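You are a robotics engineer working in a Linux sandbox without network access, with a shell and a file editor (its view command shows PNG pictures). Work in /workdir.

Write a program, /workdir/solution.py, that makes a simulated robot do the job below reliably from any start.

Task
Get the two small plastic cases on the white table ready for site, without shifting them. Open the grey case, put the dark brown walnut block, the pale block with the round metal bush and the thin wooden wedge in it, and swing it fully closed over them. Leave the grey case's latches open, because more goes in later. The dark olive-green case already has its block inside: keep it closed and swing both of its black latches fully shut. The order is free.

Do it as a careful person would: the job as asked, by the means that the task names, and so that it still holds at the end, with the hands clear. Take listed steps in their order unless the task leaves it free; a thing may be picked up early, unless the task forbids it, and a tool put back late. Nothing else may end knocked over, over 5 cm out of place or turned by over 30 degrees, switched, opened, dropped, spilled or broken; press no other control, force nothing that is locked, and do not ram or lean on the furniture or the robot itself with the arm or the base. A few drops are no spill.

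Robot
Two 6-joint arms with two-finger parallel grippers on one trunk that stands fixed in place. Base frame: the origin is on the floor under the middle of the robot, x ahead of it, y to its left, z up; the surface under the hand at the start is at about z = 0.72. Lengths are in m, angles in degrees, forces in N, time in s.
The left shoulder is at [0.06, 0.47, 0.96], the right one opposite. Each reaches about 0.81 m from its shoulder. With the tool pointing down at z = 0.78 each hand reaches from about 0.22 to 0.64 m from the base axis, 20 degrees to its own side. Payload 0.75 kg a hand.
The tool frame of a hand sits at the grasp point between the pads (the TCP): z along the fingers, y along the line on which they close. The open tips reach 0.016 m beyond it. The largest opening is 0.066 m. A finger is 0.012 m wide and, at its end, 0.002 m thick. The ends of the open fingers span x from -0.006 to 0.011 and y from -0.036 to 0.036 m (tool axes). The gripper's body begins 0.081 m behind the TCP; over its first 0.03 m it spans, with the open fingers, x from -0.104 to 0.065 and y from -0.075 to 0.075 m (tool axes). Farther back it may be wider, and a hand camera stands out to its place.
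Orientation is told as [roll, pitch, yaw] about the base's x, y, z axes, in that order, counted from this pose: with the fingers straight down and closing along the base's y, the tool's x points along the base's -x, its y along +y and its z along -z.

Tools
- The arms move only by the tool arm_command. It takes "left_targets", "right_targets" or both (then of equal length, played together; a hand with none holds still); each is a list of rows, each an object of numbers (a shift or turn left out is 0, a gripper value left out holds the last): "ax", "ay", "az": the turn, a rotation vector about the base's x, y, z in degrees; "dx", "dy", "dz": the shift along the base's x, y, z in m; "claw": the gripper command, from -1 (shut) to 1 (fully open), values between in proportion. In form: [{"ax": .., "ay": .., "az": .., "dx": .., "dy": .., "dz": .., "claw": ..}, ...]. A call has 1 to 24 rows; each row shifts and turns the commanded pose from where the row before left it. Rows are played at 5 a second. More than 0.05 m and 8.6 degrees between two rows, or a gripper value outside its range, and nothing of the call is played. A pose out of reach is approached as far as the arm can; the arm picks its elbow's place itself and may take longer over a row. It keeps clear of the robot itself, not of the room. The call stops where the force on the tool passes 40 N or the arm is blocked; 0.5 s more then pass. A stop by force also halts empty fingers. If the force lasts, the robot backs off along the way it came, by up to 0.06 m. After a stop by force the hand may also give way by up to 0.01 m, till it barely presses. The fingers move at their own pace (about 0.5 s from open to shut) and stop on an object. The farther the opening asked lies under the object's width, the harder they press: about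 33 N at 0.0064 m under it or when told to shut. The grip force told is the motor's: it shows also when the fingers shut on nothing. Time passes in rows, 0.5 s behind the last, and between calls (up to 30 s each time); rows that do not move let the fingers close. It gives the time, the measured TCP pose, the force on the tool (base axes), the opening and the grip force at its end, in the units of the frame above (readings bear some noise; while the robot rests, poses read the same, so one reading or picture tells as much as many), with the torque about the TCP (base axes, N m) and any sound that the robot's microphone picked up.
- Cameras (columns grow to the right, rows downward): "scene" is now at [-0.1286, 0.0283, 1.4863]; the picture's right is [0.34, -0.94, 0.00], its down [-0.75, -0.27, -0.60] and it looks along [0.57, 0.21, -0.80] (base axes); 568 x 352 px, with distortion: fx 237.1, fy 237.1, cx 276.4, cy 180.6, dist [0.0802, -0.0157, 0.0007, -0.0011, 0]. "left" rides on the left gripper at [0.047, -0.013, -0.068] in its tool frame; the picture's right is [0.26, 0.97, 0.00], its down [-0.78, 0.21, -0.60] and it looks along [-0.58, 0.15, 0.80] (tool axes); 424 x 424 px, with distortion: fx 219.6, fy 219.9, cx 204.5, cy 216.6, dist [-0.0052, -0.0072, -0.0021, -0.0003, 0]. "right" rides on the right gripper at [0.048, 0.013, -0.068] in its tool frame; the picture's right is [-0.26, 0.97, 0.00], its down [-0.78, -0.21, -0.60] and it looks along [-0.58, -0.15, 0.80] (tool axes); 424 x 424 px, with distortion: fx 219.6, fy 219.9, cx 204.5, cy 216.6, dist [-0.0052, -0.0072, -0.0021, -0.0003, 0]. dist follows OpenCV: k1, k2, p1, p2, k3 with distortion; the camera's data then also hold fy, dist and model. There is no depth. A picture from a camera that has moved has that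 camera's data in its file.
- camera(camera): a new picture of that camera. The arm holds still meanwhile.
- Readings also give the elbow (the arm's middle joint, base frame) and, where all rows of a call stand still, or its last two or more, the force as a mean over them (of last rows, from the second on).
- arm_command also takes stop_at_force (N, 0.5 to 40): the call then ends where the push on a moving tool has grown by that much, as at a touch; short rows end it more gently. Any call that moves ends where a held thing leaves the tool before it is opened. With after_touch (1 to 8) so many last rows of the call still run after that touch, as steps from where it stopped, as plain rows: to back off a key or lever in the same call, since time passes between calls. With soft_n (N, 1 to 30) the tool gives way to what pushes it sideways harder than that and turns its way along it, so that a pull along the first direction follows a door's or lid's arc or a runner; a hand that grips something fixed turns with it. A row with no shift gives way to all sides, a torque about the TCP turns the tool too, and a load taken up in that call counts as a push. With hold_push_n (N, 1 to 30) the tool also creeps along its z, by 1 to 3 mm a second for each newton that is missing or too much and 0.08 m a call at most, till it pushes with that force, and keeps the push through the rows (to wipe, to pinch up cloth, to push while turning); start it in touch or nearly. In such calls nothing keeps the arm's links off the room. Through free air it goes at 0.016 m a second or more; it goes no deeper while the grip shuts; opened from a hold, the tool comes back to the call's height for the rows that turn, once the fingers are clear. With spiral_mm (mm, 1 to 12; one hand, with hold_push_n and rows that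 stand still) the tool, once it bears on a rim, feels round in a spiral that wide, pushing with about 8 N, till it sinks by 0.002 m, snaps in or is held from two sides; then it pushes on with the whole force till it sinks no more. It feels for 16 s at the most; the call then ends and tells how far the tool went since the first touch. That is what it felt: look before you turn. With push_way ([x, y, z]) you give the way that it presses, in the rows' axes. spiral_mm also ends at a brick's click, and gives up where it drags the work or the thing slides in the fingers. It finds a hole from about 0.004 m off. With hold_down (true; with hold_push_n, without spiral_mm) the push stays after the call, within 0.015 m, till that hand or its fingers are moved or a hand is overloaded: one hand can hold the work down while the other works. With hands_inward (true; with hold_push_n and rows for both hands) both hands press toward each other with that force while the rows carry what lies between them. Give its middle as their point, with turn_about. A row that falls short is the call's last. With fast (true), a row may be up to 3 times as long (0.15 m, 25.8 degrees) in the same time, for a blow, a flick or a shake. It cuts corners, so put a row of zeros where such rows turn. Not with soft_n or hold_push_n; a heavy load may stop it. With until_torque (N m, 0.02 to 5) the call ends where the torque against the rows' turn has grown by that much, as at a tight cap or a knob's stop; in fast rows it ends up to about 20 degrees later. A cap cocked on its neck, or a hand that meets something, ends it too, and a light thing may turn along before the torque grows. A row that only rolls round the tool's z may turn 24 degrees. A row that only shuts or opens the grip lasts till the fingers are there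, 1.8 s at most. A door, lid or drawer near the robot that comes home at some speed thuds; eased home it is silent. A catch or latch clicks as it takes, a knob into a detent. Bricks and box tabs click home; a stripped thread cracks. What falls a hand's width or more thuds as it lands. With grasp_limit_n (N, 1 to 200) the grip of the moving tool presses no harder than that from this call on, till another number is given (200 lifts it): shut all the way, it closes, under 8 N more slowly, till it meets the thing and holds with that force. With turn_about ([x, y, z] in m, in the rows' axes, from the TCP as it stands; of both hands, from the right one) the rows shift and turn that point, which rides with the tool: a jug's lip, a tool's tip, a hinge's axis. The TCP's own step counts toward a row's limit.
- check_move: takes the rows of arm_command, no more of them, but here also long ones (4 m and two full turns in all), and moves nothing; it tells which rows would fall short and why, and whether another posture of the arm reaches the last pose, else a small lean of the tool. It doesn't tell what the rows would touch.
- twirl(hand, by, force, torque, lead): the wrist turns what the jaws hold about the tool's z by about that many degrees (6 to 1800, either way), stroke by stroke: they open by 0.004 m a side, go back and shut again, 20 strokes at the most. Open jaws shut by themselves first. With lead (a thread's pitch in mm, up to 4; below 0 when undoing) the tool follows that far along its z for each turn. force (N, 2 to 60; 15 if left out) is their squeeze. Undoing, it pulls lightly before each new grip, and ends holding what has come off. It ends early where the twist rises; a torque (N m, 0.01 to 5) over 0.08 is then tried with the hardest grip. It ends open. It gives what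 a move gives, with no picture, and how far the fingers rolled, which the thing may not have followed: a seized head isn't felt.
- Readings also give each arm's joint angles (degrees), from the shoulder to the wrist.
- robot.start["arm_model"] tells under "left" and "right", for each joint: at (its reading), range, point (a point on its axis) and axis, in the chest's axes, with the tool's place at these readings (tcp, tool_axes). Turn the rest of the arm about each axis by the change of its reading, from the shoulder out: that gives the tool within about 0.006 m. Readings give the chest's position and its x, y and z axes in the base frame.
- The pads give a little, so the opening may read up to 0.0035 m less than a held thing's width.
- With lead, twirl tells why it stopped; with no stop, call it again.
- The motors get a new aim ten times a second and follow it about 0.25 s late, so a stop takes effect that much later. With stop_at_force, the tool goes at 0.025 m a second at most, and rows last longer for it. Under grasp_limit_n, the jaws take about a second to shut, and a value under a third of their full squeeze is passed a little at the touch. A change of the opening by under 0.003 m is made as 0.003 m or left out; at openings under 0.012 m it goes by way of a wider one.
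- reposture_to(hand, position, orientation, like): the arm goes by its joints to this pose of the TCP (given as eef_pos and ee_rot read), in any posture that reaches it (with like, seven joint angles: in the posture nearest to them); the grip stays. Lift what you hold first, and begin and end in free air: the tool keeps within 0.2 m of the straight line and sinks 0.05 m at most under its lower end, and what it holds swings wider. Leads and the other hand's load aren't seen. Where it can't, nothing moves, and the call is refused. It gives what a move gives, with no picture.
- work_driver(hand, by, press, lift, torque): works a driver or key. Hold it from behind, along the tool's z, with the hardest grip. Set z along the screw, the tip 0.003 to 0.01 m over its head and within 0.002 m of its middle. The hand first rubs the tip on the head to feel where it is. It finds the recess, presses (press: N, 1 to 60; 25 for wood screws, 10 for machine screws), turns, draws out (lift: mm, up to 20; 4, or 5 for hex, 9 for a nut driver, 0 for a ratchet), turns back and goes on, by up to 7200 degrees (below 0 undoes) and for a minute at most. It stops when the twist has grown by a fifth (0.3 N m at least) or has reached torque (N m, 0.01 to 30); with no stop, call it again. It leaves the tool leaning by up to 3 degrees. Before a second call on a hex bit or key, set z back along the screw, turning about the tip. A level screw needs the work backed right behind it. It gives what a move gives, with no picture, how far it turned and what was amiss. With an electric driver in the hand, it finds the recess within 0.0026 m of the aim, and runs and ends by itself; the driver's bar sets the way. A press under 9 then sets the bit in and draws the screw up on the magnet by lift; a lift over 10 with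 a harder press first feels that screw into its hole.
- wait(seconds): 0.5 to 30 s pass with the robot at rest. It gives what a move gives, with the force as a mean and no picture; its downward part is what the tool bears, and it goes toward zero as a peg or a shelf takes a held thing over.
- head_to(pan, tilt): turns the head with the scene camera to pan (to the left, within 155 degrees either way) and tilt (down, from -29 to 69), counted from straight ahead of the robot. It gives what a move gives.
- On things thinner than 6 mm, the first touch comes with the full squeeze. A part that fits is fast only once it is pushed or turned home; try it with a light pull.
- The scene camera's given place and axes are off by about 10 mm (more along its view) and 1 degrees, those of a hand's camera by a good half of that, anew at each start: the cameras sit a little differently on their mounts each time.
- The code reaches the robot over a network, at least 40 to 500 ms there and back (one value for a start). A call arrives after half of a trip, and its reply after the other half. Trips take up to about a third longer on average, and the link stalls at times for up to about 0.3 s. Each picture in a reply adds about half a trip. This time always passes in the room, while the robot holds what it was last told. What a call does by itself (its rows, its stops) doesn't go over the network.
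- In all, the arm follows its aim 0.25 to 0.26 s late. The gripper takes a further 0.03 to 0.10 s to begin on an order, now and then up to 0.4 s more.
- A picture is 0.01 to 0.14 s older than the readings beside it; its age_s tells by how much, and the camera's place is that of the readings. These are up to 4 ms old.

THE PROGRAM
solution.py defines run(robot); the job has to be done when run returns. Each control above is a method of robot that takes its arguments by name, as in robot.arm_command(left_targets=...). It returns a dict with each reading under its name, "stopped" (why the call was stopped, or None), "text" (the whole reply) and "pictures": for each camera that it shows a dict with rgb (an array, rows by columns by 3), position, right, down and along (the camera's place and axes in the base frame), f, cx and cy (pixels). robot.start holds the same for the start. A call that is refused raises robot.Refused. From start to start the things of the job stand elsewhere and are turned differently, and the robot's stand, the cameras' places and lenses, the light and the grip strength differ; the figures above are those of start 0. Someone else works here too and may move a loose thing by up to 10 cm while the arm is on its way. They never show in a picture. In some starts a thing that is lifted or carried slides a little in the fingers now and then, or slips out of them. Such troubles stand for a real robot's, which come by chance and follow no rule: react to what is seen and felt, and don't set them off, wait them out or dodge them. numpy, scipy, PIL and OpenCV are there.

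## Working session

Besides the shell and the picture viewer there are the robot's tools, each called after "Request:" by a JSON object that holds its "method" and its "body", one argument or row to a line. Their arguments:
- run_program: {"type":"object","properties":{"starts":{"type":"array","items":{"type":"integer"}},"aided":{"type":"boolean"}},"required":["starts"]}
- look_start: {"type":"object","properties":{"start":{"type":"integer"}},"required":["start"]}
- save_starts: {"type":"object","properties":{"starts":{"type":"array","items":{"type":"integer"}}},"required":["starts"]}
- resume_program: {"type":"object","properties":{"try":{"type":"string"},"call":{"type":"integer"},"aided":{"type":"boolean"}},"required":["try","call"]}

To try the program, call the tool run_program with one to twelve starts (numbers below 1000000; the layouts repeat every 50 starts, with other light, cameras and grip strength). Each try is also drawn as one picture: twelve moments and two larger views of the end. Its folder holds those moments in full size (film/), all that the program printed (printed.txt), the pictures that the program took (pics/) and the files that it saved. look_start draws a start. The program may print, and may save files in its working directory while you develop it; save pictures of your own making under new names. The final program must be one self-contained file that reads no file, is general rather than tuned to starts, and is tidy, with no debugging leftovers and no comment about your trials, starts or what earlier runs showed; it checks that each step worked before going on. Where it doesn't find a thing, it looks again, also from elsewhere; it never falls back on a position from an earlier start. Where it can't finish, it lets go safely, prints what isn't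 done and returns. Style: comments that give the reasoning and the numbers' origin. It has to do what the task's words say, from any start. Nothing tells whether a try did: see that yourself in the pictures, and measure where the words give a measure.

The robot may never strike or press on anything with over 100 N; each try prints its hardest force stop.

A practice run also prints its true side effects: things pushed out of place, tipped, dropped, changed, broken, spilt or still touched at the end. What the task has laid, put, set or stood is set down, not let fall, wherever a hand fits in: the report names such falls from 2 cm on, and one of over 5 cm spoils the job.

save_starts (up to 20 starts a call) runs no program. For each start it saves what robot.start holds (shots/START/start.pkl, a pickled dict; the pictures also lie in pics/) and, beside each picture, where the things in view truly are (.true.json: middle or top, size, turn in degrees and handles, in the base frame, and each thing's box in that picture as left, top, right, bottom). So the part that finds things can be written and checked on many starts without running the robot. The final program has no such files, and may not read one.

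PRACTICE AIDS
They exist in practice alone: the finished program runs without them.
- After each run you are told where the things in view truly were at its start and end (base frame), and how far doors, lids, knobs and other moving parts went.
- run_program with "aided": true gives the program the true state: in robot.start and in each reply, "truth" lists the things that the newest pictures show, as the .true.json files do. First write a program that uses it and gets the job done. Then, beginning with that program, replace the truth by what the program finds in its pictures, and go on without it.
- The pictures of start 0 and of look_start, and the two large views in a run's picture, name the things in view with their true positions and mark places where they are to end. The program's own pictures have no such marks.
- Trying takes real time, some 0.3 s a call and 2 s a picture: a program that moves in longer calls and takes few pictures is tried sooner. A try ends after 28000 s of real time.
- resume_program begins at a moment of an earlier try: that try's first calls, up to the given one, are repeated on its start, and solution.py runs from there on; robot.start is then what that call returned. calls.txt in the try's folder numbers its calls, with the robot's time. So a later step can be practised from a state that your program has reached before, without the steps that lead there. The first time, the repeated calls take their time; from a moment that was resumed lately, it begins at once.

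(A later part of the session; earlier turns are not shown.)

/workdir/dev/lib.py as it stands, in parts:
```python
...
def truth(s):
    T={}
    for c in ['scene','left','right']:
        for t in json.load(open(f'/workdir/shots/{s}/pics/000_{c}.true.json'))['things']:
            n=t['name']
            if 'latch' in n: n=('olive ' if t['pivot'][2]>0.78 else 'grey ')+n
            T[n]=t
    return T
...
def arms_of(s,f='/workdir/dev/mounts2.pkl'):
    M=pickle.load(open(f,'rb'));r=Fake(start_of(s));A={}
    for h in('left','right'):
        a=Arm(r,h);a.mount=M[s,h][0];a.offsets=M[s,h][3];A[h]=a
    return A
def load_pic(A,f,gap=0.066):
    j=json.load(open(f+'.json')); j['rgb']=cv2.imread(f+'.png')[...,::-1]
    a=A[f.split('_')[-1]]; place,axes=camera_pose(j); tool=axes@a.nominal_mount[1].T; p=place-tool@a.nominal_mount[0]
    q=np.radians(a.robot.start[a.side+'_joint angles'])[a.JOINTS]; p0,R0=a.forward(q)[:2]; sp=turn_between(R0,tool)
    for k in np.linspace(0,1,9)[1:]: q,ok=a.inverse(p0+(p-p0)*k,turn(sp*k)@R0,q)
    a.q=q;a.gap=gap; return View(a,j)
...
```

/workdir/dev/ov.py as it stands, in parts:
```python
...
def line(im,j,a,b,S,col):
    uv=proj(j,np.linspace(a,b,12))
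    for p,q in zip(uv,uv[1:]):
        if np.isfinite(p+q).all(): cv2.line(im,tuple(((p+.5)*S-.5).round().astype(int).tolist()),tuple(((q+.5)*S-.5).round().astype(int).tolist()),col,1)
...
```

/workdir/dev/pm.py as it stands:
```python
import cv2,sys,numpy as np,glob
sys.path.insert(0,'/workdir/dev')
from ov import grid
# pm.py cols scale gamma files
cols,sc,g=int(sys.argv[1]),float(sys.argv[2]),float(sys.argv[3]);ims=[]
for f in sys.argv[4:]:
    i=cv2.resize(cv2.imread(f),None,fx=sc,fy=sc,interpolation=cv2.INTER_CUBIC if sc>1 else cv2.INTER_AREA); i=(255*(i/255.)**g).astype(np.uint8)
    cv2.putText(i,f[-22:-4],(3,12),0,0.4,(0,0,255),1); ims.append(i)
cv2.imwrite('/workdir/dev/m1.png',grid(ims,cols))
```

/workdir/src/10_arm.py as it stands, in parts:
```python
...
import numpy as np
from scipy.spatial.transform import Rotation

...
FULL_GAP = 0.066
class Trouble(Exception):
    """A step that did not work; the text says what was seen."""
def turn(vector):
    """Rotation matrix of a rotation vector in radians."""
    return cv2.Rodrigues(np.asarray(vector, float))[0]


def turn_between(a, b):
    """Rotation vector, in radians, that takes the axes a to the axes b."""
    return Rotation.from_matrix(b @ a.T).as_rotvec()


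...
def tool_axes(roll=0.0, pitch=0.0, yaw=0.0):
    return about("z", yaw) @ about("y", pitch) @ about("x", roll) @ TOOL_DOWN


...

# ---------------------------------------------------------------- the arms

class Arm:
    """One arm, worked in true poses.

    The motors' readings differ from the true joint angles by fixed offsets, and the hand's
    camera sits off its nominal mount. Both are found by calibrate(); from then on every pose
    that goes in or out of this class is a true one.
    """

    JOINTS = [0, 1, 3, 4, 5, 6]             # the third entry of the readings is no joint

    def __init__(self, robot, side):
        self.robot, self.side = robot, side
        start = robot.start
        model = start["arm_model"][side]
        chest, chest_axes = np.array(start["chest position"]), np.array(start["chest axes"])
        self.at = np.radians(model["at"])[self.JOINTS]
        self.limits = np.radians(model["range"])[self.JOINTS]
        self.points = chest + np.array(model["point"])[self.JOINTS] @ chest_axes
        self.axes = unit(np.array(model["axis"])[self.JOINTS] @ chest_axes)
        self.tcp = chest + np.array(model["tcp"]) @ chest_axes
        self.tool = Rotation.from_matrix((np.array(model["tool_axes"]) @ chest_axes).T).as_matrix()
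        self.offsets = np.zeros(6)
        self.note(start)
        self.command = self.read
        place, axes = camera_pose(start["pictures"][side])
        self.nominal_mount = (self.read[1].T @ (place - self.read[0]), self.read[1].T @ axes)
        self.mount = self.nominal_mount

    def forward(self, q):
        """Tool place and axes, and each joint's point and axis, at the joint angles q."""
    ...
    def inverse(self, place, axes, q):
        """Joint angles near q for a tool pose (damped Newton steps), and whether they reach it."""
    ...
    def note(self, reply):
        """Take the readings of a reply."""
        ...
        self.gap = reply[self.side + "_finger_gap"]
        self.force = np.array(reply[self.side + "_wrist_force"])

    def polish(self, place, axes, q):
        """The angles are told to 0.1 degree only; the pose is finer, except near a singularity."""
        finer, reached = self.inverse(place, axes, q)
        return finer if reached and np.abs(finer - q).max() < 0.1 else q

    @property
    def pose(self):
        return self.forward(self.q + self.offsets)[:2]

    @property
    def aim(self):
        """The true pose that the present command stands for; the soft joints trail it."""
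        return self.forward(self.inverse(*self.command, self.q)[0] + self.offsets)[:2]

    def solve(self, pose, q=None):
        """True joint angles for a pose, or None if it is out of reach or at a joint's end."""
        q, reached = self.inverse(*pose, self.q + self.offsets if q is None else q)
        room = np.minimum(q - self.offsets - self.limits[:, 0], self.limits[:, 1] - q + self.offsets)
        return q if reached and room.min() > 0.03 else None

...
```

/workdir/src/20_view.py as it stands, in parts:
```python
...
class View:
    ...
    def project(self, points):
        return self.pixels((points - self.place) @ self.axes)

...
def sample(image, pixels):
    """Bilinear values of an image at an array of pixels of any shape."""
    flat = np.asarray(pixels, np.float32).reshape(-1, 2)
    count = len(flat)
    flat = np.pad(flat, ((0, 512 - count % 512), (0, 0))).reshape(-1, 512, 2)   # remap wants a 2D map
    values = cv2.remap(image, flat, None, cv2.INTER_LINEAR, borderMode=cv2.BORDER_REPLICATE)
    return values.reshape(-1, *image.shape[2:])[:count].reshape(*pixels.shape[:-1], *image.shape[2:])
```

```bash
cd /workdir; python3 dev/pm.py 3 1.5 0.5 runs/014_start0/pics/{146,148,151}_right.png; tail -8 runs/014_start0/printed.txt; cat > dev/t13.py <<'E'
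exec(open('/workdir/dev/lib.py').read())
for s in range(40):
    T=truth(s); h=np.array(T['pull jig case lid']['pivot']); o=np.array(T['hinge jig case lid']['pivot'])
    print(s,h,(o-h).round(3),*[f"| {n[:6]} {((np.array(T[n]['centre'])-h)[:2]*1000).round()} {T[n]['yaw']:.0f}" for n in('rough walnut block','bushed block','oak wedge') if n in T])
E
python3 dev/t13.py
```

```text
l0 t 153.9 [0.385  0.0317 0.8531] err [0.1 1.7 7. ] [-2.2 -0.1  0.5] F [-1.8 -6.2 -4.9] gap 0.0 
      [(-0.107, 0.0)] [([0.535, -0.037, 0.776], -90.0)]
l-4 t 155.3 [0.3857 0.0342 0.8561] err [-2.1  4.2  9.7] [-1.9 -0.1  0.7] F [-5.1 -9.1 -3.1] gap 0.0 
      [(-0.107, 0.0)] [([0.536, -0.037, 0.777], -90.0)]
    left atch 0.0 | rightatch 0.0 | left atch 70.0 | hinge lid -0.0 | rightatch 70.0 | hingecase [0.535, -0.037, 0.776] -90.0 0
L 0 [0.352300479239102, 0.10351871970602422, 1.000624020502619] [[-0.9998081716258855, -0.01260779988176872, -0.014988773540379755], [-0.013438174289413584, 0.9983033805486494, 0.056654883786883034], [0.014249049858529404, 0.05684543752386075, -0.9982813034465037]]
L -90 [0.35273944622773923, 0.10091406880226483, 0.986174120798124] [[-0.01708410689292236, 0.9997686066130362, 0.013071592202159601], [0.9990855704443898, 0.016557041847643526, 0.039419377152151235], [0.03919382886985347, 0.013733084004830845, -0.9991372509231335]]
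L -45 [0.3525492613346154, 0.10227574096446762, 0.9956434698629062] [[-0.7156970480648533, 0.6982619108533882, 0.014423565531093982], [0.6979417028079928, 0.714306887578594, 0.051410600456144546], [0.025595211910325953, 0.046861222873038615, -0.9985734379193698]]
0 [0.683 0.256 0.795] [ 0.01  -0.296  0.038] | rough  [-274.  202.] -28 | bushed [-374.   12.] 85 | oak we [-380. -135.] 101
1 [0.682 0.206 0.795] [ 0.011 -0.296  0.038] | rough  [-355.  184.] 96 | bushed [-382.   -8.] 3 | oak we [-382. -116.] 90
2 [0.733 0.206 0.795] [ 0.01  -0.296  0.038] | rough  [-255.  192.] 163 | bushed [-369.   21.] -95 | oak we [-377. -144.] -103
3 [0.682 0.206 0.795] [ 0.011 -0.296  0.038] | rough  [-318.  172.] -171 | bushed [-373.   49.] -98 | oak we [-382. -116.] 90
4 [0.682 0.206 0.795] [ 0.011 -0.296  0.038] | rough  [-266.  185.] 164 | bushed [-380.   25.] 9 | oak we [-382. -116.] 90
5 [0.683 0.256 0.795] [ 0.01  -0.296  0.038] | rough  [-266.  202.] -163 | bushed [-378.   44.] 90 | oak we [-383. -116.] 90
6 [0.682 0.206 0.795] [ 0.011 -0.296  0.038] | rough  [-291.  198.] -11 | bushed [-380.   38.] 71 | oak we [-383.  -70.] -114
7 [0.732 0.156 0.795] [ 0.011 -0.296  0.038] | rough  [-246.  189.] -95 | bushed [-379.  110.] 3 | oak we [-382. -116.] 90
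8 [0.682 0.206 0.795] [ 0.011 -0.296  0.038] | rough  [-262.  147.] 180 | bushed [-377.   44.] 90 | oak we [-381. -209.] 97
9 [0.682 0.206 0.795] [ 0.011 -0.296  0.038] | rough  [-261.  175.] -167 | bushed [-381.   66.] -86 | oak we [-374.  -83.] 100
10 [0.682 0.256 0.795] [ 0.011 -0.296  0.038] | rough  [-278.  147.] 0 | bushed [-381.   34.] -69 | oak we [-377. -112.] 93
11 [0.682 0.206 0.795] [ 0.011 -0.296  0.038] | rough  [-294.  197.] 32 | bushed [-381.   -9.] -119 | oak we [-382. -116.] 90
12 [0.682 0.256 0.795] [ 0.011 -0.296  0.038] | rough  [-267.  173.] -154 | bushed [-377.   44.] 90 | oak we [-370. -163.] 95
13 [0.683 0.256 0.795] [ 0.01  -0.296  0.038] | rough  [-266.  185.] -94 | bushed [-378.   44.] 90 | oak we [-388. -232.] 172
14 [0.682 0.206 0.795] [ 0.011 -0.296  0.038] | rough  [-338.  194.] -179 | bushed [-374.   99.] 79 | oak we [-382.  -97.] 108
15 [0.733 0.206 0.795] [ 0.01  -0.296  0.038] | rough  [-298.  200.] 171 | bushed [-378.   63.] 178 | oak we [-383. -116.] 90
16 [0.682 0.256 0.795] [ 0.011 -0.296  0.038] | rough  [-317.  191.] 145 | bushed [-374.   11.] 74 | oak we [-391. -239.] -157
17 [0.682 0.206 0.795] [ 0.011 -0.296  0.038] | rough  [-228.  203.] 95 | bushed [-369.  164.] -71 | oak we [-382. -116.] 90
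18 [0.683 0.256 0.795] [ 0.01  -0.296  0.038] | rough  [-297.  196.] -151 | bushed [-377.   57.] -70 | oak we [-374. -158.] 94
19 [0.683 0.256 0.795] [ 0.01  -0.296  0.038] | rough  [-320.  187.] 7 | bushed [-378.   44.] 90 | oak we [-375. -125.] -98
20 [0.682 0.206 0.795] [ 0.011 -0.296  0.038] | rough  [-330.  160.] -3 | bushed [-375.   56.] 107 | oak we [-382. -116.] 90
21 [0.732 0.206 0.795] [ 0.011 -0.296  0.038] | rough  [-251.  176.] -12 | bushed [-381.   23.] 87 | oak we [-382. -116.] 90
22 [0.732 0.156 0.795] [ 0.011 -0.296  0.038] | rough  [-313.  197.] -129 | bushed [-381.   37.] 114 | oak we [-382. -116.] 90
23 [0.733 0.206 0.795] [ 0.01  -0.296  0.038] | rough  [-245.  195.] -105 | bushed [-378.   44.] 90 | oak we [-383. -116.] 90
24 [0.682 0.206 0.795] [ 0.011 -0.296  0.038] | rough  [-330.  193.] 123 | bushed [-377.   44.] 90 | oak we [-382. -116.] 90
25 [0.682 0.206 0.795] [ 0.011 -0.296  0.038] | rough  [-279.  199.] -134 | bushed [-382.   19.] 91 | oak we [-382. -116.] 90
26 [0.682 0.256 0.795] [ 0.011 -0.296  0.038] | rough  [-265.  203.] -111 | bushed [-379.  119.] -171 | oak we [-382. -116.] 90
27 [0.682 0.206 0.795] [ 0.011 -0.296  0.038] | rough  [-282.  184.] 90 | bushed [-375.  101.] -104 | oak we [-384. -167.] 105
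28 [0.682 0.206 0.795] [ 0.011 -0.296  0.038] | rough  [-248.  192.] 25 | bushed [-377.  -22.] -175 | oak we [-376. -157.] 79
29 [0.682 0.206 0.795] [ 0.011 -0.296  0.038] | rough  [-248.  183.] 37 | bushed [-372.  162.] -81 | oak we [-377. -177.] -90
30 [0.682 0.206 0.795] [ 0.011 -0.296  0.038] | rough  [-258.  203.] 53 | bushed [-381.   80.] -95 | oak we [-382. -116.] 90
31 [0.732 0.256 0.795] [ 0.011 -0.296  0.038] | rough  [-256.  194.] -86 | bushed [-357.  172.] -85 | oak we [-382. -116.] 90
32 [0.682 0.206 0.795] [ 0.011 -0.296  0.038] | rough  [-316.  197.] 30 | bushed [-380.  -10.] -102 | oak we [-382. -116.] 90
33 [0.732 0.156 0.795] [ 0.011 -0.296  0.038] | rough  [-372.  202.] 77 | bushed [-376.   29.] -83 | oak we [-382. -116.] 90
34 [0.683 0.206 0.795] [ 0.01  -0.296  0.038] | rough  [-302.  184.] 153 | bushed [-380.   63.] -174 | oak we [-385. -187.] -113
35 [0.683 0.206 0.795] [ 0.01  -0.296  0.038] | rough  [-294.  166.] -2 | bushed [-378.   44.] 90 | oak we [-381. -163.] -88
36 [0.683 0.256 0.795] [ 0.01  -0.296  0.038] | rough  [-378.  169.] 3 | bushed [-378.   44.] 90 | oak we [-383. -116.] 90
37 [0.682 0.206 0.795] [ 0.011 -0.296  0.038] | rough  [-309.  180.] -172 | bushed [-377.   44.] 90 | oak we [-379. -171.] 81
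38 [0.682 0.256 0.795] [ 0.011 -0.296  0.038] | rough  [-263.  199.] 116 | bushed [-379.   -1.] 115 | oak we [-372. -255.] 64
39 [0.683 0.256 0.795] [ 0.01  -0.296  0.038] | rough  [-353.  198.] 128 | bushed [-378.   44.] 90 | oak we [-383. -116.] 90
```

View /workdir/dev/m1.png

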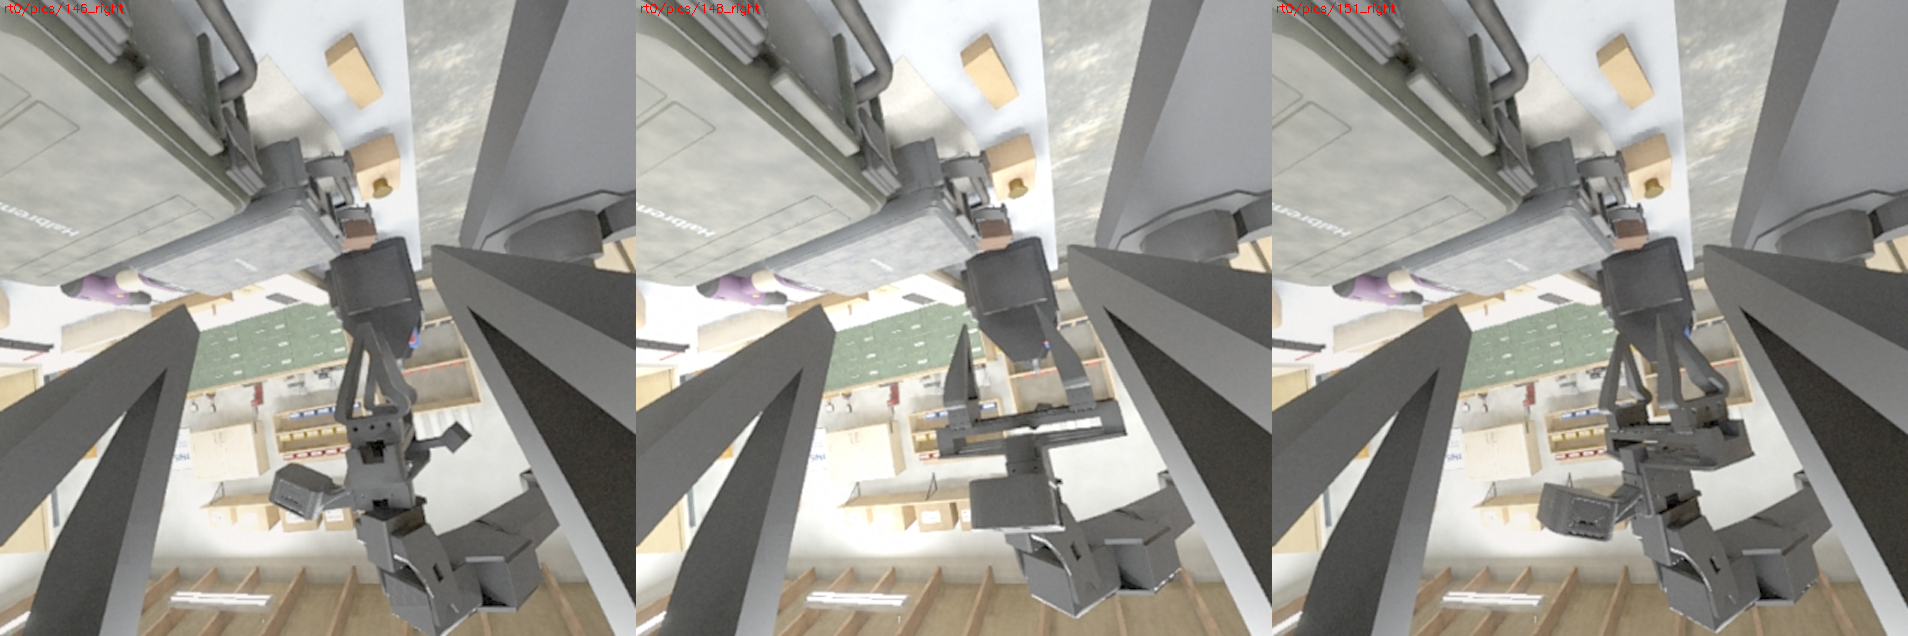

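```bash
cd /workdir; cat > dev/t14.py <<'E'
exec(open('/workdir/dev/lib.py').read())
A=arms_of(0)
L=[eval('['+l.split(' ',2)[2].replace('] [[','],[[')+']') for l in open('runs/014_start0/printed.txt') if l.startswith('L ')]
ims=[]
for f,(p,R),ax in zip(('146','148'),L,(0,1)):
    v=load_pic(A,f'runs/014_start0/pics/{f}_right'); p=np.array(p);R=np.array(R)
    # rectify onto the tool plane
    u=np.arange(-0.14,0.14,0.0004); z=np.arange(-0.24,0.03,0.0004)
    P=np.zeros((len(z),len(u),3)); P[...,ax]=u; P[...,2]=z[:,None]
    im=sample(v.rgb,v.project(p+P@R.T))[...,::-1]; im=np.ascontiguousarray((255*(im/255.)**0.5).astype(np.uint8))
    for k in np.arange(-0.14,0.14,0.02):
        c=int((k+0.14)/0.0004); cv2.line(im,(c,0),(c,im.shape[0]),(0,0,255) if abs(k)<1e-6 else (0,200,0),1); cv2.putText(im,f'{k*1000:.0f}',(c+2,12),0,0.4,(0,0,255))
    for k in np.arange(-0.24,0.03,0.02):
        c=int((k+0.24)/0.0004); cv2.line(im,(0,c),(im.shape[1],c),(0,0,255) if abs(k)<1e-6 else (0,200,0),1); cv2.putText(im,f'{k*1000:.0f}',(2,c-2),0,0.4,(0,0,255))
    ims.append(im); print((v.place-p)@R)
cv2.imwrite('dev/m1.png',np.hstack(ims))
E
python3 dev/t14.py
```

```text
[ 0.05073485 -0.29515937 -0.03745215]
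[-0.29276782 -0.05157379 -0.04810635]
```

View /workdir/dev/m1.png

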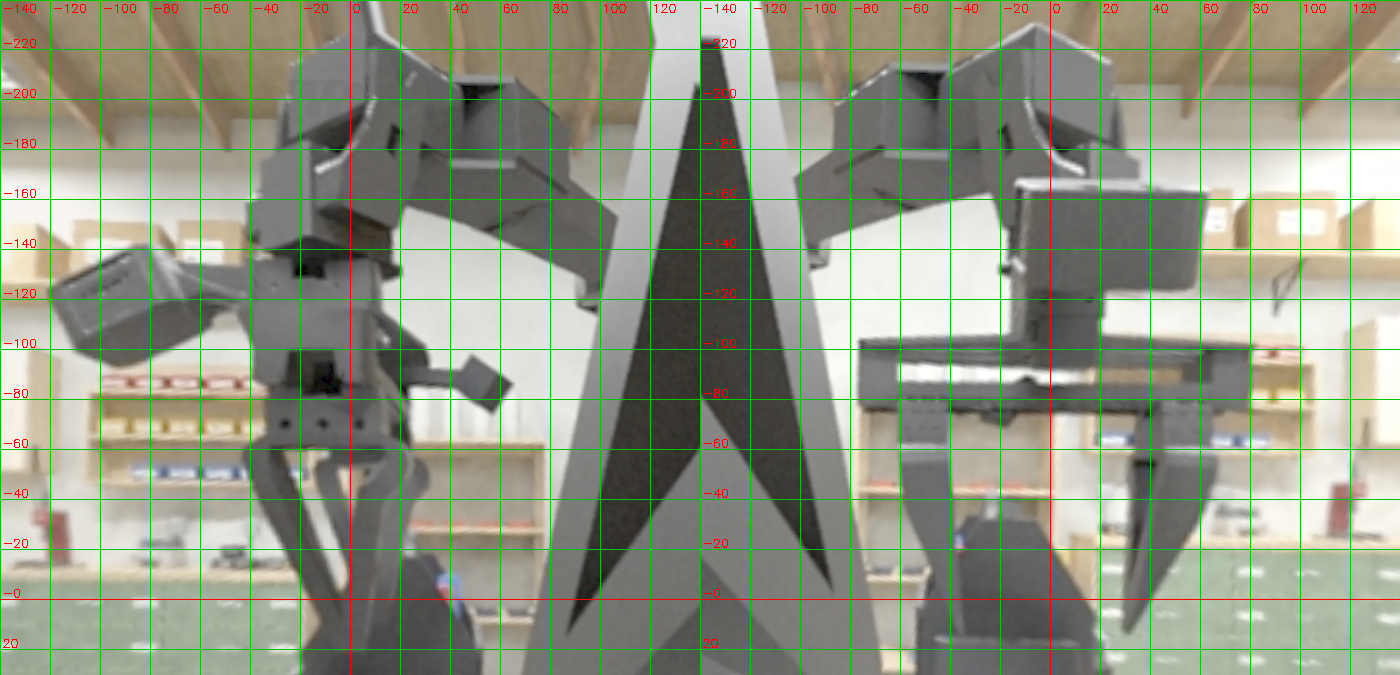

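```bash
cd /workdir; ls runs/013_start0 runs/014_start0; for r in 012 013 014; do f=$(ls runs/${r}_start0/*.py 2>/dev/null); echo "== $f"; [ -n "$f" ] && sed -n '/^def settle/,$p' $f | tail -n +6; done
```

```text
runs/013_start0:
calls.txt
film
film.png
pics
printed.txt
solution.py

runs/014_start0:
calls.txt
film
film.png
pics
printed.txt
solution.py
== runs/012_start0/solution.py
def run(robot):
    L,R=setup0(robot); tr(robot,names=('pull jig case lid',))
    L.nudge([0,0,0.035],pace=0.006,rest=2); show(L,'up'); tr(robot,names=('pull jig case lid',))
    for k in range(3):
        L.note(robot.wait(seconds=3)); show(L,'wait'); tr(robot,names=('pull jig case lid','batt'))
    tr(robot)
== runs/013_start0/solution.py
def run(robot):
    L,R=setup0(robot); tr(robot,names=('pull jig case lid',))
    L.nudge([-0.008,0,0.04],pace=0.006,rest=2); show(L,'up'); tr(robot,names=('pull jig case lid',))
    for k in range(2):
        L.note(robot.wait(seconds=3)); show(L,'wait'); tr(robot,names=('pull jig case lid','batt'))
== runs/014_start0/solution.py
def run(robot):
    L,R=setup0(robot)
    LID=('pull jig case lid',)
    H=np.array([0.683,0.2545,0.795])
    def ori(e): return about('y',-90-e)@about('z',-90)@TOOL_DOWN
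    A=ori(0); sg=-np.sign(A[2,1])
    th=78.6
    L.nudge([-0.04,0,0.0]); L.grip(0.04)
    def pinch(a): return H+about('y',a)@[-0.2835,0,0.006]-A@[0.004,0,0.0],A
    g=pinch(th); h=(g[0]+[-0.045,0,0],A)
    L.move(h,pace=0.01,rest=2); settle(L,h); L.nudge([0.045,0,0],pace=0.008,rest=2); show(L,'in',g); tr(robot,'left',LID)
    trim=L.aim[0]-g[0]
    L.grip(0,grasp_limit_n=4); show(L,'grip',g); print(L.reply['left_grasp_force']); tr(robot,'left',LID)
    for a in (70,62,55):
        L.move(*[(pinch(b)[0]+trim,A) for b in np.linspace(th,a,4)[1:]],pace=0.008); th=a; show(L,f'p{a}',pinch(a)); trim=trim-0.8*(L.pose[0]-pinch(a)[0]); tr(robot)
    L.grip(0.066,grasp_limit_n=200); show(L,'open'); tr(robot,'left',LID)
    T=np.array([0.004,0.033*sg,0.0155])
    def down(a,d):
        M=ori(np.interp(a,[0,10,50],[-35,-35,0]))
        return tip_pose(H+about('y',a)@[-0.280,0,0.0]+M[:,2]*d,M,T)
    th=50
    for a,d in ((48,0.018),(40,0.018),(30,0.018),(20,0.018),(10,0.016),(6,0.012)):
        L.move(*[(down(b,d)[0]+trim,down(b,d)[1]) for b in np.linspace(th,a,4)[1:]],pace=0.008); th=a; show(L,f'd{a}',down(a,d)); trim=trim-0.8*(L.pose[0]-down(a,d)[0]); tr(robot)
    for a,q in ((5,(-0.2855,0,0.002)),(2,(-0.2855,0,0.002)),(0,(-0.286,0,-0.003))):
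        g=tip_pose(H+about('y',a)@q,ori(-35),T); L.move((g[0]+trim,g[1]),pace=0.003); show(L,f'e{a}',g); trim=trim-0.8*(L.pose[0]-g[0]); tr(robot)
    L.nudge([-0.02,0,0],pace=0.004); show(L,'out'); tr(robot)
    L.nudge([0,0,0.1]); L.move((np.array([0.33,0.33,1.02]),tool_axes(0,0,0)))
    # latches
    OL=('hinge jig','latch')
    A=tool_axes(0,-45,0); B=(-0.001,0,0.016)
    for y in (-0.111,0.03):
        P=np.array([0.402,y,0.7955])
        def lat(a,out=0.005): return tip_pose(P+about('y',-a)@[-out,0,0.040],A,B)
        g=lat(70,0.024); h=(g[0]+[-0.03,0,0.005],A)
        R.move((h[0]+[-0.01,0,0.12],A),claw=-1); R.move(h,pace=0.02); R.move(g,pace=0.008,rest=2); show(R,'under'); 
        trim=R.aim[0]-R.pose[0]; al=90
        for a in (60,45,30,20,10,5,0,-4):
            R.move(*[(lat(b)[0]+trim,A) for b in np.linspace(al,a,4)[1:]],pace=0.004); al=a; show(R,f'l{a}',lat(a))
            if a>10: trim=trim-0.8*(R.pose[0]-lat(a)[0])
            T_=robot.camera(camera='scene')['truth']; T_=T_['things'] if isinstance(T_,dict) else T_
            print('     ',[(t['pivot'][1],t['now']) for t in T_ if 'latch' in t['name'] and t['pivot'][2]>0.78],[(t['centre'],t['yaw']) for t in T_ if t['name']=='hinge jig case'])
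        R.nudge([-0.03,0,0.0],pace=0.01); R.nudge([0,0,0.08])
    R.move((np.array([0.30,-0.04,0.97]),tool_axes(0,-5,10)),claw=1,rest=3); tr(robot,'right',OL)
    R.move((np.array([0.33,-0.12,1.02]),tool_axes(0,-45,80)),rest=3)
    for yaw in (0,-90,-45):
        L.move((np.array([0.36,0.10,0.98]),tool_axes(0,0,yaw)),rest=4); robot.camera(camera='right'); print('L',yaw,L.pose[0].tolist(),L.pose[1].tolist())
```

```bash
cd /workdir; python3 - <<'E'
s=open('src/10_arm.py').read()
s=s.replace("from scipy.spatial.transform import Rotation","from scipy.spatial import ConvexHull\nfrom scipy.spatial.transform import Rotation")
s=s.replace('''    JOINTS = [0, 1, 3, 4, 5, 6]             # the third entry of the readings is no joint
''','''    JOINTS = [0, 1, 3, 4, 5, 6]             # the third entry of the readings is no joint
    # How far friction lets each joint trail its command, as measured on moves through free air.
    PLAY = np.radians([0.13, 0.85, 0.4, 0.15, 0.2, 0.23])
''')
s=s.replace('''        self.command = self.read
        place, axes = camera_pose''','''        self.command = self.read
        self.sag = np.zeros(6)              # what else lies between a joint and its command
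        place, axes = camera_pose''')
i=s.index('    @property\n    def aim')
s=s[:i]+'''    def solve(self, pose, near=None):
        """True joint angles for a pose, or None if it is out of reach or at a joint's end.

        Without near, the posture is the usual one, with the elbow up and the wrist not flipped.
        """
        if near is None:
            wrist = pose[0] - 0.2 * pose[1][:, 2] - self.points[0]
            heading = np.arctan2(wrist[1], wrist[0]) * self.axes[0, 2]
            near = np.r_[heading, np.radians([15, 85, 0, 70, 0])]
            _, axes, _, ways = self.forward(near)
            near[5] = turn_between(axes, pose[1]) @ ways[5]
        q, reached = self.inverse(*pose, near)
        q[5] = (q[5] + np.pi) % (2 * np.pi) - np.pi
        room = np.minimum(q - self.offsets - self.limits[:, 0], self.limits[:, 1] - q + self.offsets)
        return q if reached and room.min() > 0.04 else None

    def send(self, rows, **options):
        reply = self.robot.arm_command(**{self.side + "_targets": rows}, **options)
        self.note(reply)
        return reply["stopped"]

    def move(self, *poses, pace=0.03, claw=None, **options):
        """Take the tool through these poses by at most pace (m) a row. Returns why it stopped, or None.

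        The way starts at the measured pose, and each joint's command leads by its play, so every
        move also makes good what the one before fell short.
        """
        path, last = [self.q + self.offsets], self.pose
        for pose in poses:
            for step in steps(last, pose, pace, min(0.09, 4 * pace)):
                path.append(self.solve(step, path[-1]))
                if path[-1] is None or np.abs(path[-1] - path[-2]).max() > 1:
                    raise Trouble(f"the {self.side} arm can't reach {pose[0].round(3)}")
            last = pose
        lead = np.clip(self.inverse(*self.command, self.q)[0] - self.q - self.sag, -self.PLAY, self.PLAY)
        commands = [self.command]
        for k, (a, b) in enumerate(zip(path, path[1:])):
            lead = np.clip(lead + self.PLAY * (b - a) / 0.0005, -self.PLAY, self.PLAY)
            for q in ([a, b] if k == 0 else [b]):       # the first row only takes up the play
                # A row may go 0.05 m and 8.6 degrees.
                commands += steps(commands[-1], self.forward(q - self.offsets + self.sag + lead)[:2], 0.048, 0.145)
        rows = []
        for a, b in zip(commands, commands[1:]):
            values = np.r_[b[0] - a[0], np.degrees(turn_between(a[1], b[1]))]
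            rows.append(dict(zip(("dx", "dy", "dz", "ax", "ay", "az"), values.tolist())))
            if claw is not None:
                rows[-1]["claw"] = 2 * claw / FULL_GAP - 1
        for first in range(0, len(rows), 24):
            stopped = self.send(rows[first:first + 24], **options)
            if stopped:
                self.command = self.read        # after a stop the robot goes on from where it stands
                return stopped
        self.command = commands[-1]
        short = path[-1] - self.offsets - self.q
        if np.abs(short).max() > 0.08:
            return "it fell short"
        self.sag += short
        return None

    def reach(self, pose, within=0.001, **options):
        """Move through free air until the tool is that near the pose."""
        for _ in range(5):
            stopped = self.move(pose, **options)
            if stopped:
                raise Trouble(f"the {self.side} arm was stopped: {stopped}")
            if np.abs(self.pose[0] - pose[0]).max() < within:
                return

    def swing(self, pose):
        """Poses on a straight way to a far one, turning the way round that the joints allow."""
        start, goal = self.q + self.offsets, self.solve(pose)
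        if goal is None:
            raise Trouble(f"the {self.side} arm can't reach {pose[0].round(3)}")
        place = self.pose[0]
        return [(place + (pose[0] - place) * t, self.forward(start + (goal - start) * t)[1])
                for t in (0.25, 0.5, 0.75, 1)]

    def grip(self, gap, **options):
        self.send([{"claw": 2 * gap / FULL_GAP - 1}] * 3, **options)
'''
s=s.replace('''# ---------------------------------------------------------------- the arms
''','''def steps(a, b, length, angle):
    """Poses from a (left out) to b, no more than that length and angle apart."""
    shift, spin = b[0] - a[0], turn_between(a[1], b[1])
    count = int(np.ceil(max(np.linalg.norm(shift) / length, np.linalg.norm(spin) / angle, 1e-3)))
    return [(a[0] + shift * k / count, turn(spin * k / count) @ a[1]) for k in range(1, count + 1)]


# ---------------------------------------------------------------- the arms
''')
open('src/10_arm.py','w').write(s)
E
python3 - <<'E'
exec(open('/workdir/dev/lib.py').read())
A=arms_of(0); a=A['left']; print(a.axes.round(2),a.points.round(3),np.degrees(a.limits))
for r in[(0,0,0),(0,-20,0),(0,0,90),(0,0,-90),(0,0,170),(0,20,170),(0,30,90),(0,-30,90)]:
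    q=a.solve((np.array([0.4,0.2,0.76]),tool_axes(*r))); print(r,None if q is None else np.degrees(q).round())
E
ls runs/003_start0/pics runs/004_start0/pics runs/01[0-4]_start0/pics | grep -v json | tr '\n' ' '
```

```text
[[ 0.    0.   -1.  ]
 [ 0.53  0.85  0.  ]
 [ 0.53  0.85  0.  ]
 [-0.84  0.52  0.15]
 [ 0.53  0.85  0.  ]
 [ 0.01 -0.01  1.  ]] [[0.06  0.47  0.912]
 [0.06  0.47  0.96 ]
 [0.122 0.431 1.257]
 [0.29  0.326 1.228]
 [0.374 0.274 1.213]
 [0.373 0.275 1.109]] [[-175.  175.]
 [-104.   70.]
 [   2.  178.]
 [-175.  175.]
 [-105.  126.]
 [-175.  175.]]
(0, 0, 0) [ 38.  35. 100.   0.  45.  38.]
(0, -20, 0) [ 45.  31. 113. -33.  26.  73.]
(0, 0, 90) [ 38.  35. 100.   0.  45. 128.]
(0, 0, -90) [ 38.  35. 100.  -0.  45. -52.]
(0, 0, 170) [  38.   35.  100.   -0.   45. -152.]
(0, 20, 170) [  43.   30.  115.  -31.   22. -119.]
(0, 30, 90) [ 27.  32. 113.  56.  33.  69.]
(0, -30, 90) [ 47.  48.  79. -20.  77. 146.]
runs/003_start0/pics: 000_left.png 000_right.png 000_scene.png 002_left.png 005_left.png 007_left.png 010_left.png 012_left.png 014_left.png 017_left.png 019_left.png 021_right.png 024_right.png 026_right.png 028_right.png 031_scene.png 033_scene.png  runs/004_start0/pics: 000_left.png 000_right.png 000_scene.png 002_left.png 004_left.png 008_left.png 011_left.png 015_left.png 018_left.png 022_left.png 024_left.png 026_right.png 028_right.png 032_right.png 035_right.png 039_right.png 042_right.png 046_right.png 048_right.png 050_right.png 053_left.png 055_left.png 057_left.png 059_left.png 062_left.png 064_left.png 066_left.png 068_left.png 071_left.png 073_left.png 075_left.png 077_left.png 080_left.png 082_left.png 085_left.png 087_left.png 089_left.png 092_left.png 094_left.png 096_left.png 099_left.png 101_left.png 103_right.png 105_right.png 108_right.png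 110_right.png 112_right.png 114_right.png 117_right.png 119_right.png 121_right.png 124_right.png 126_right.png 128_right.png 131_right.png 132_scene.png  runs/010_start0/pics: 000_left.png 000_right.png 000_scene.png 009_left.png 015_scene.png 019_scene.png 024_scene.png 026_scene.png 029_scene.png 031_scene.png 034_scene.png 036_scene.png 039_scene.png 041_scene.png 044_scene.png 046_scene.png 049_scene.png 051_scene.png 053_scene.png 054_left.png  runs/011_start0/pics: 061_scene.png 063_scene.png 065_scene.png 067_scene.png 069_scene.png 071_scene.png 073_scene.png 074_scene.png 075_left.png 078_scene.png 080_scene.png 081_left.png  runs/012_start0/pics: 061_scene.png 063_scene.png 065_scene.png 067_scene.png 069_scene.png 070_scene.png  runs/013_start0/pics: 043_scene.png 045_scene.png 047_scene.png 049_scene.png  runs/014_start0/pics: 063_left.png 066_left.png 068_scene.png 070_scene.png 072_scene.png 074_left.png 076_scene.png 078_scene.png 080_scene.png 082_scene.png 084_scene.png 086_scene.png 088_scene.png 090_scene.png 092_scene.png 094_scene.png 102_scene.png 104_scene.png 106_scene.png 108_scene.png 110_scene.png 112_scene.png 114_scene.png 116_scene.png 124_scene.png 126_scene.png 128_scene.png 130_scene.png 132_scene.png 134_scene.png 136_scene.png 138_scene.png 142_right.png 146_right.png 148_right.png 151_right.png 
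```

```bash
cd /workdir; python3 dev/pm.py 4 1.15 0.55 runs/003_start0/pics/{005,007,010,012}_left.png runs/003_start0/pics/{024,026}_right.png runs/010_start0/pics/{009,054}_left.png runs/011_start0/pics/081_left.png runs/014_start0/pics/{063,066}_left.png runs/014_start0/pics/142_right.png
```

```text
(no output)
```

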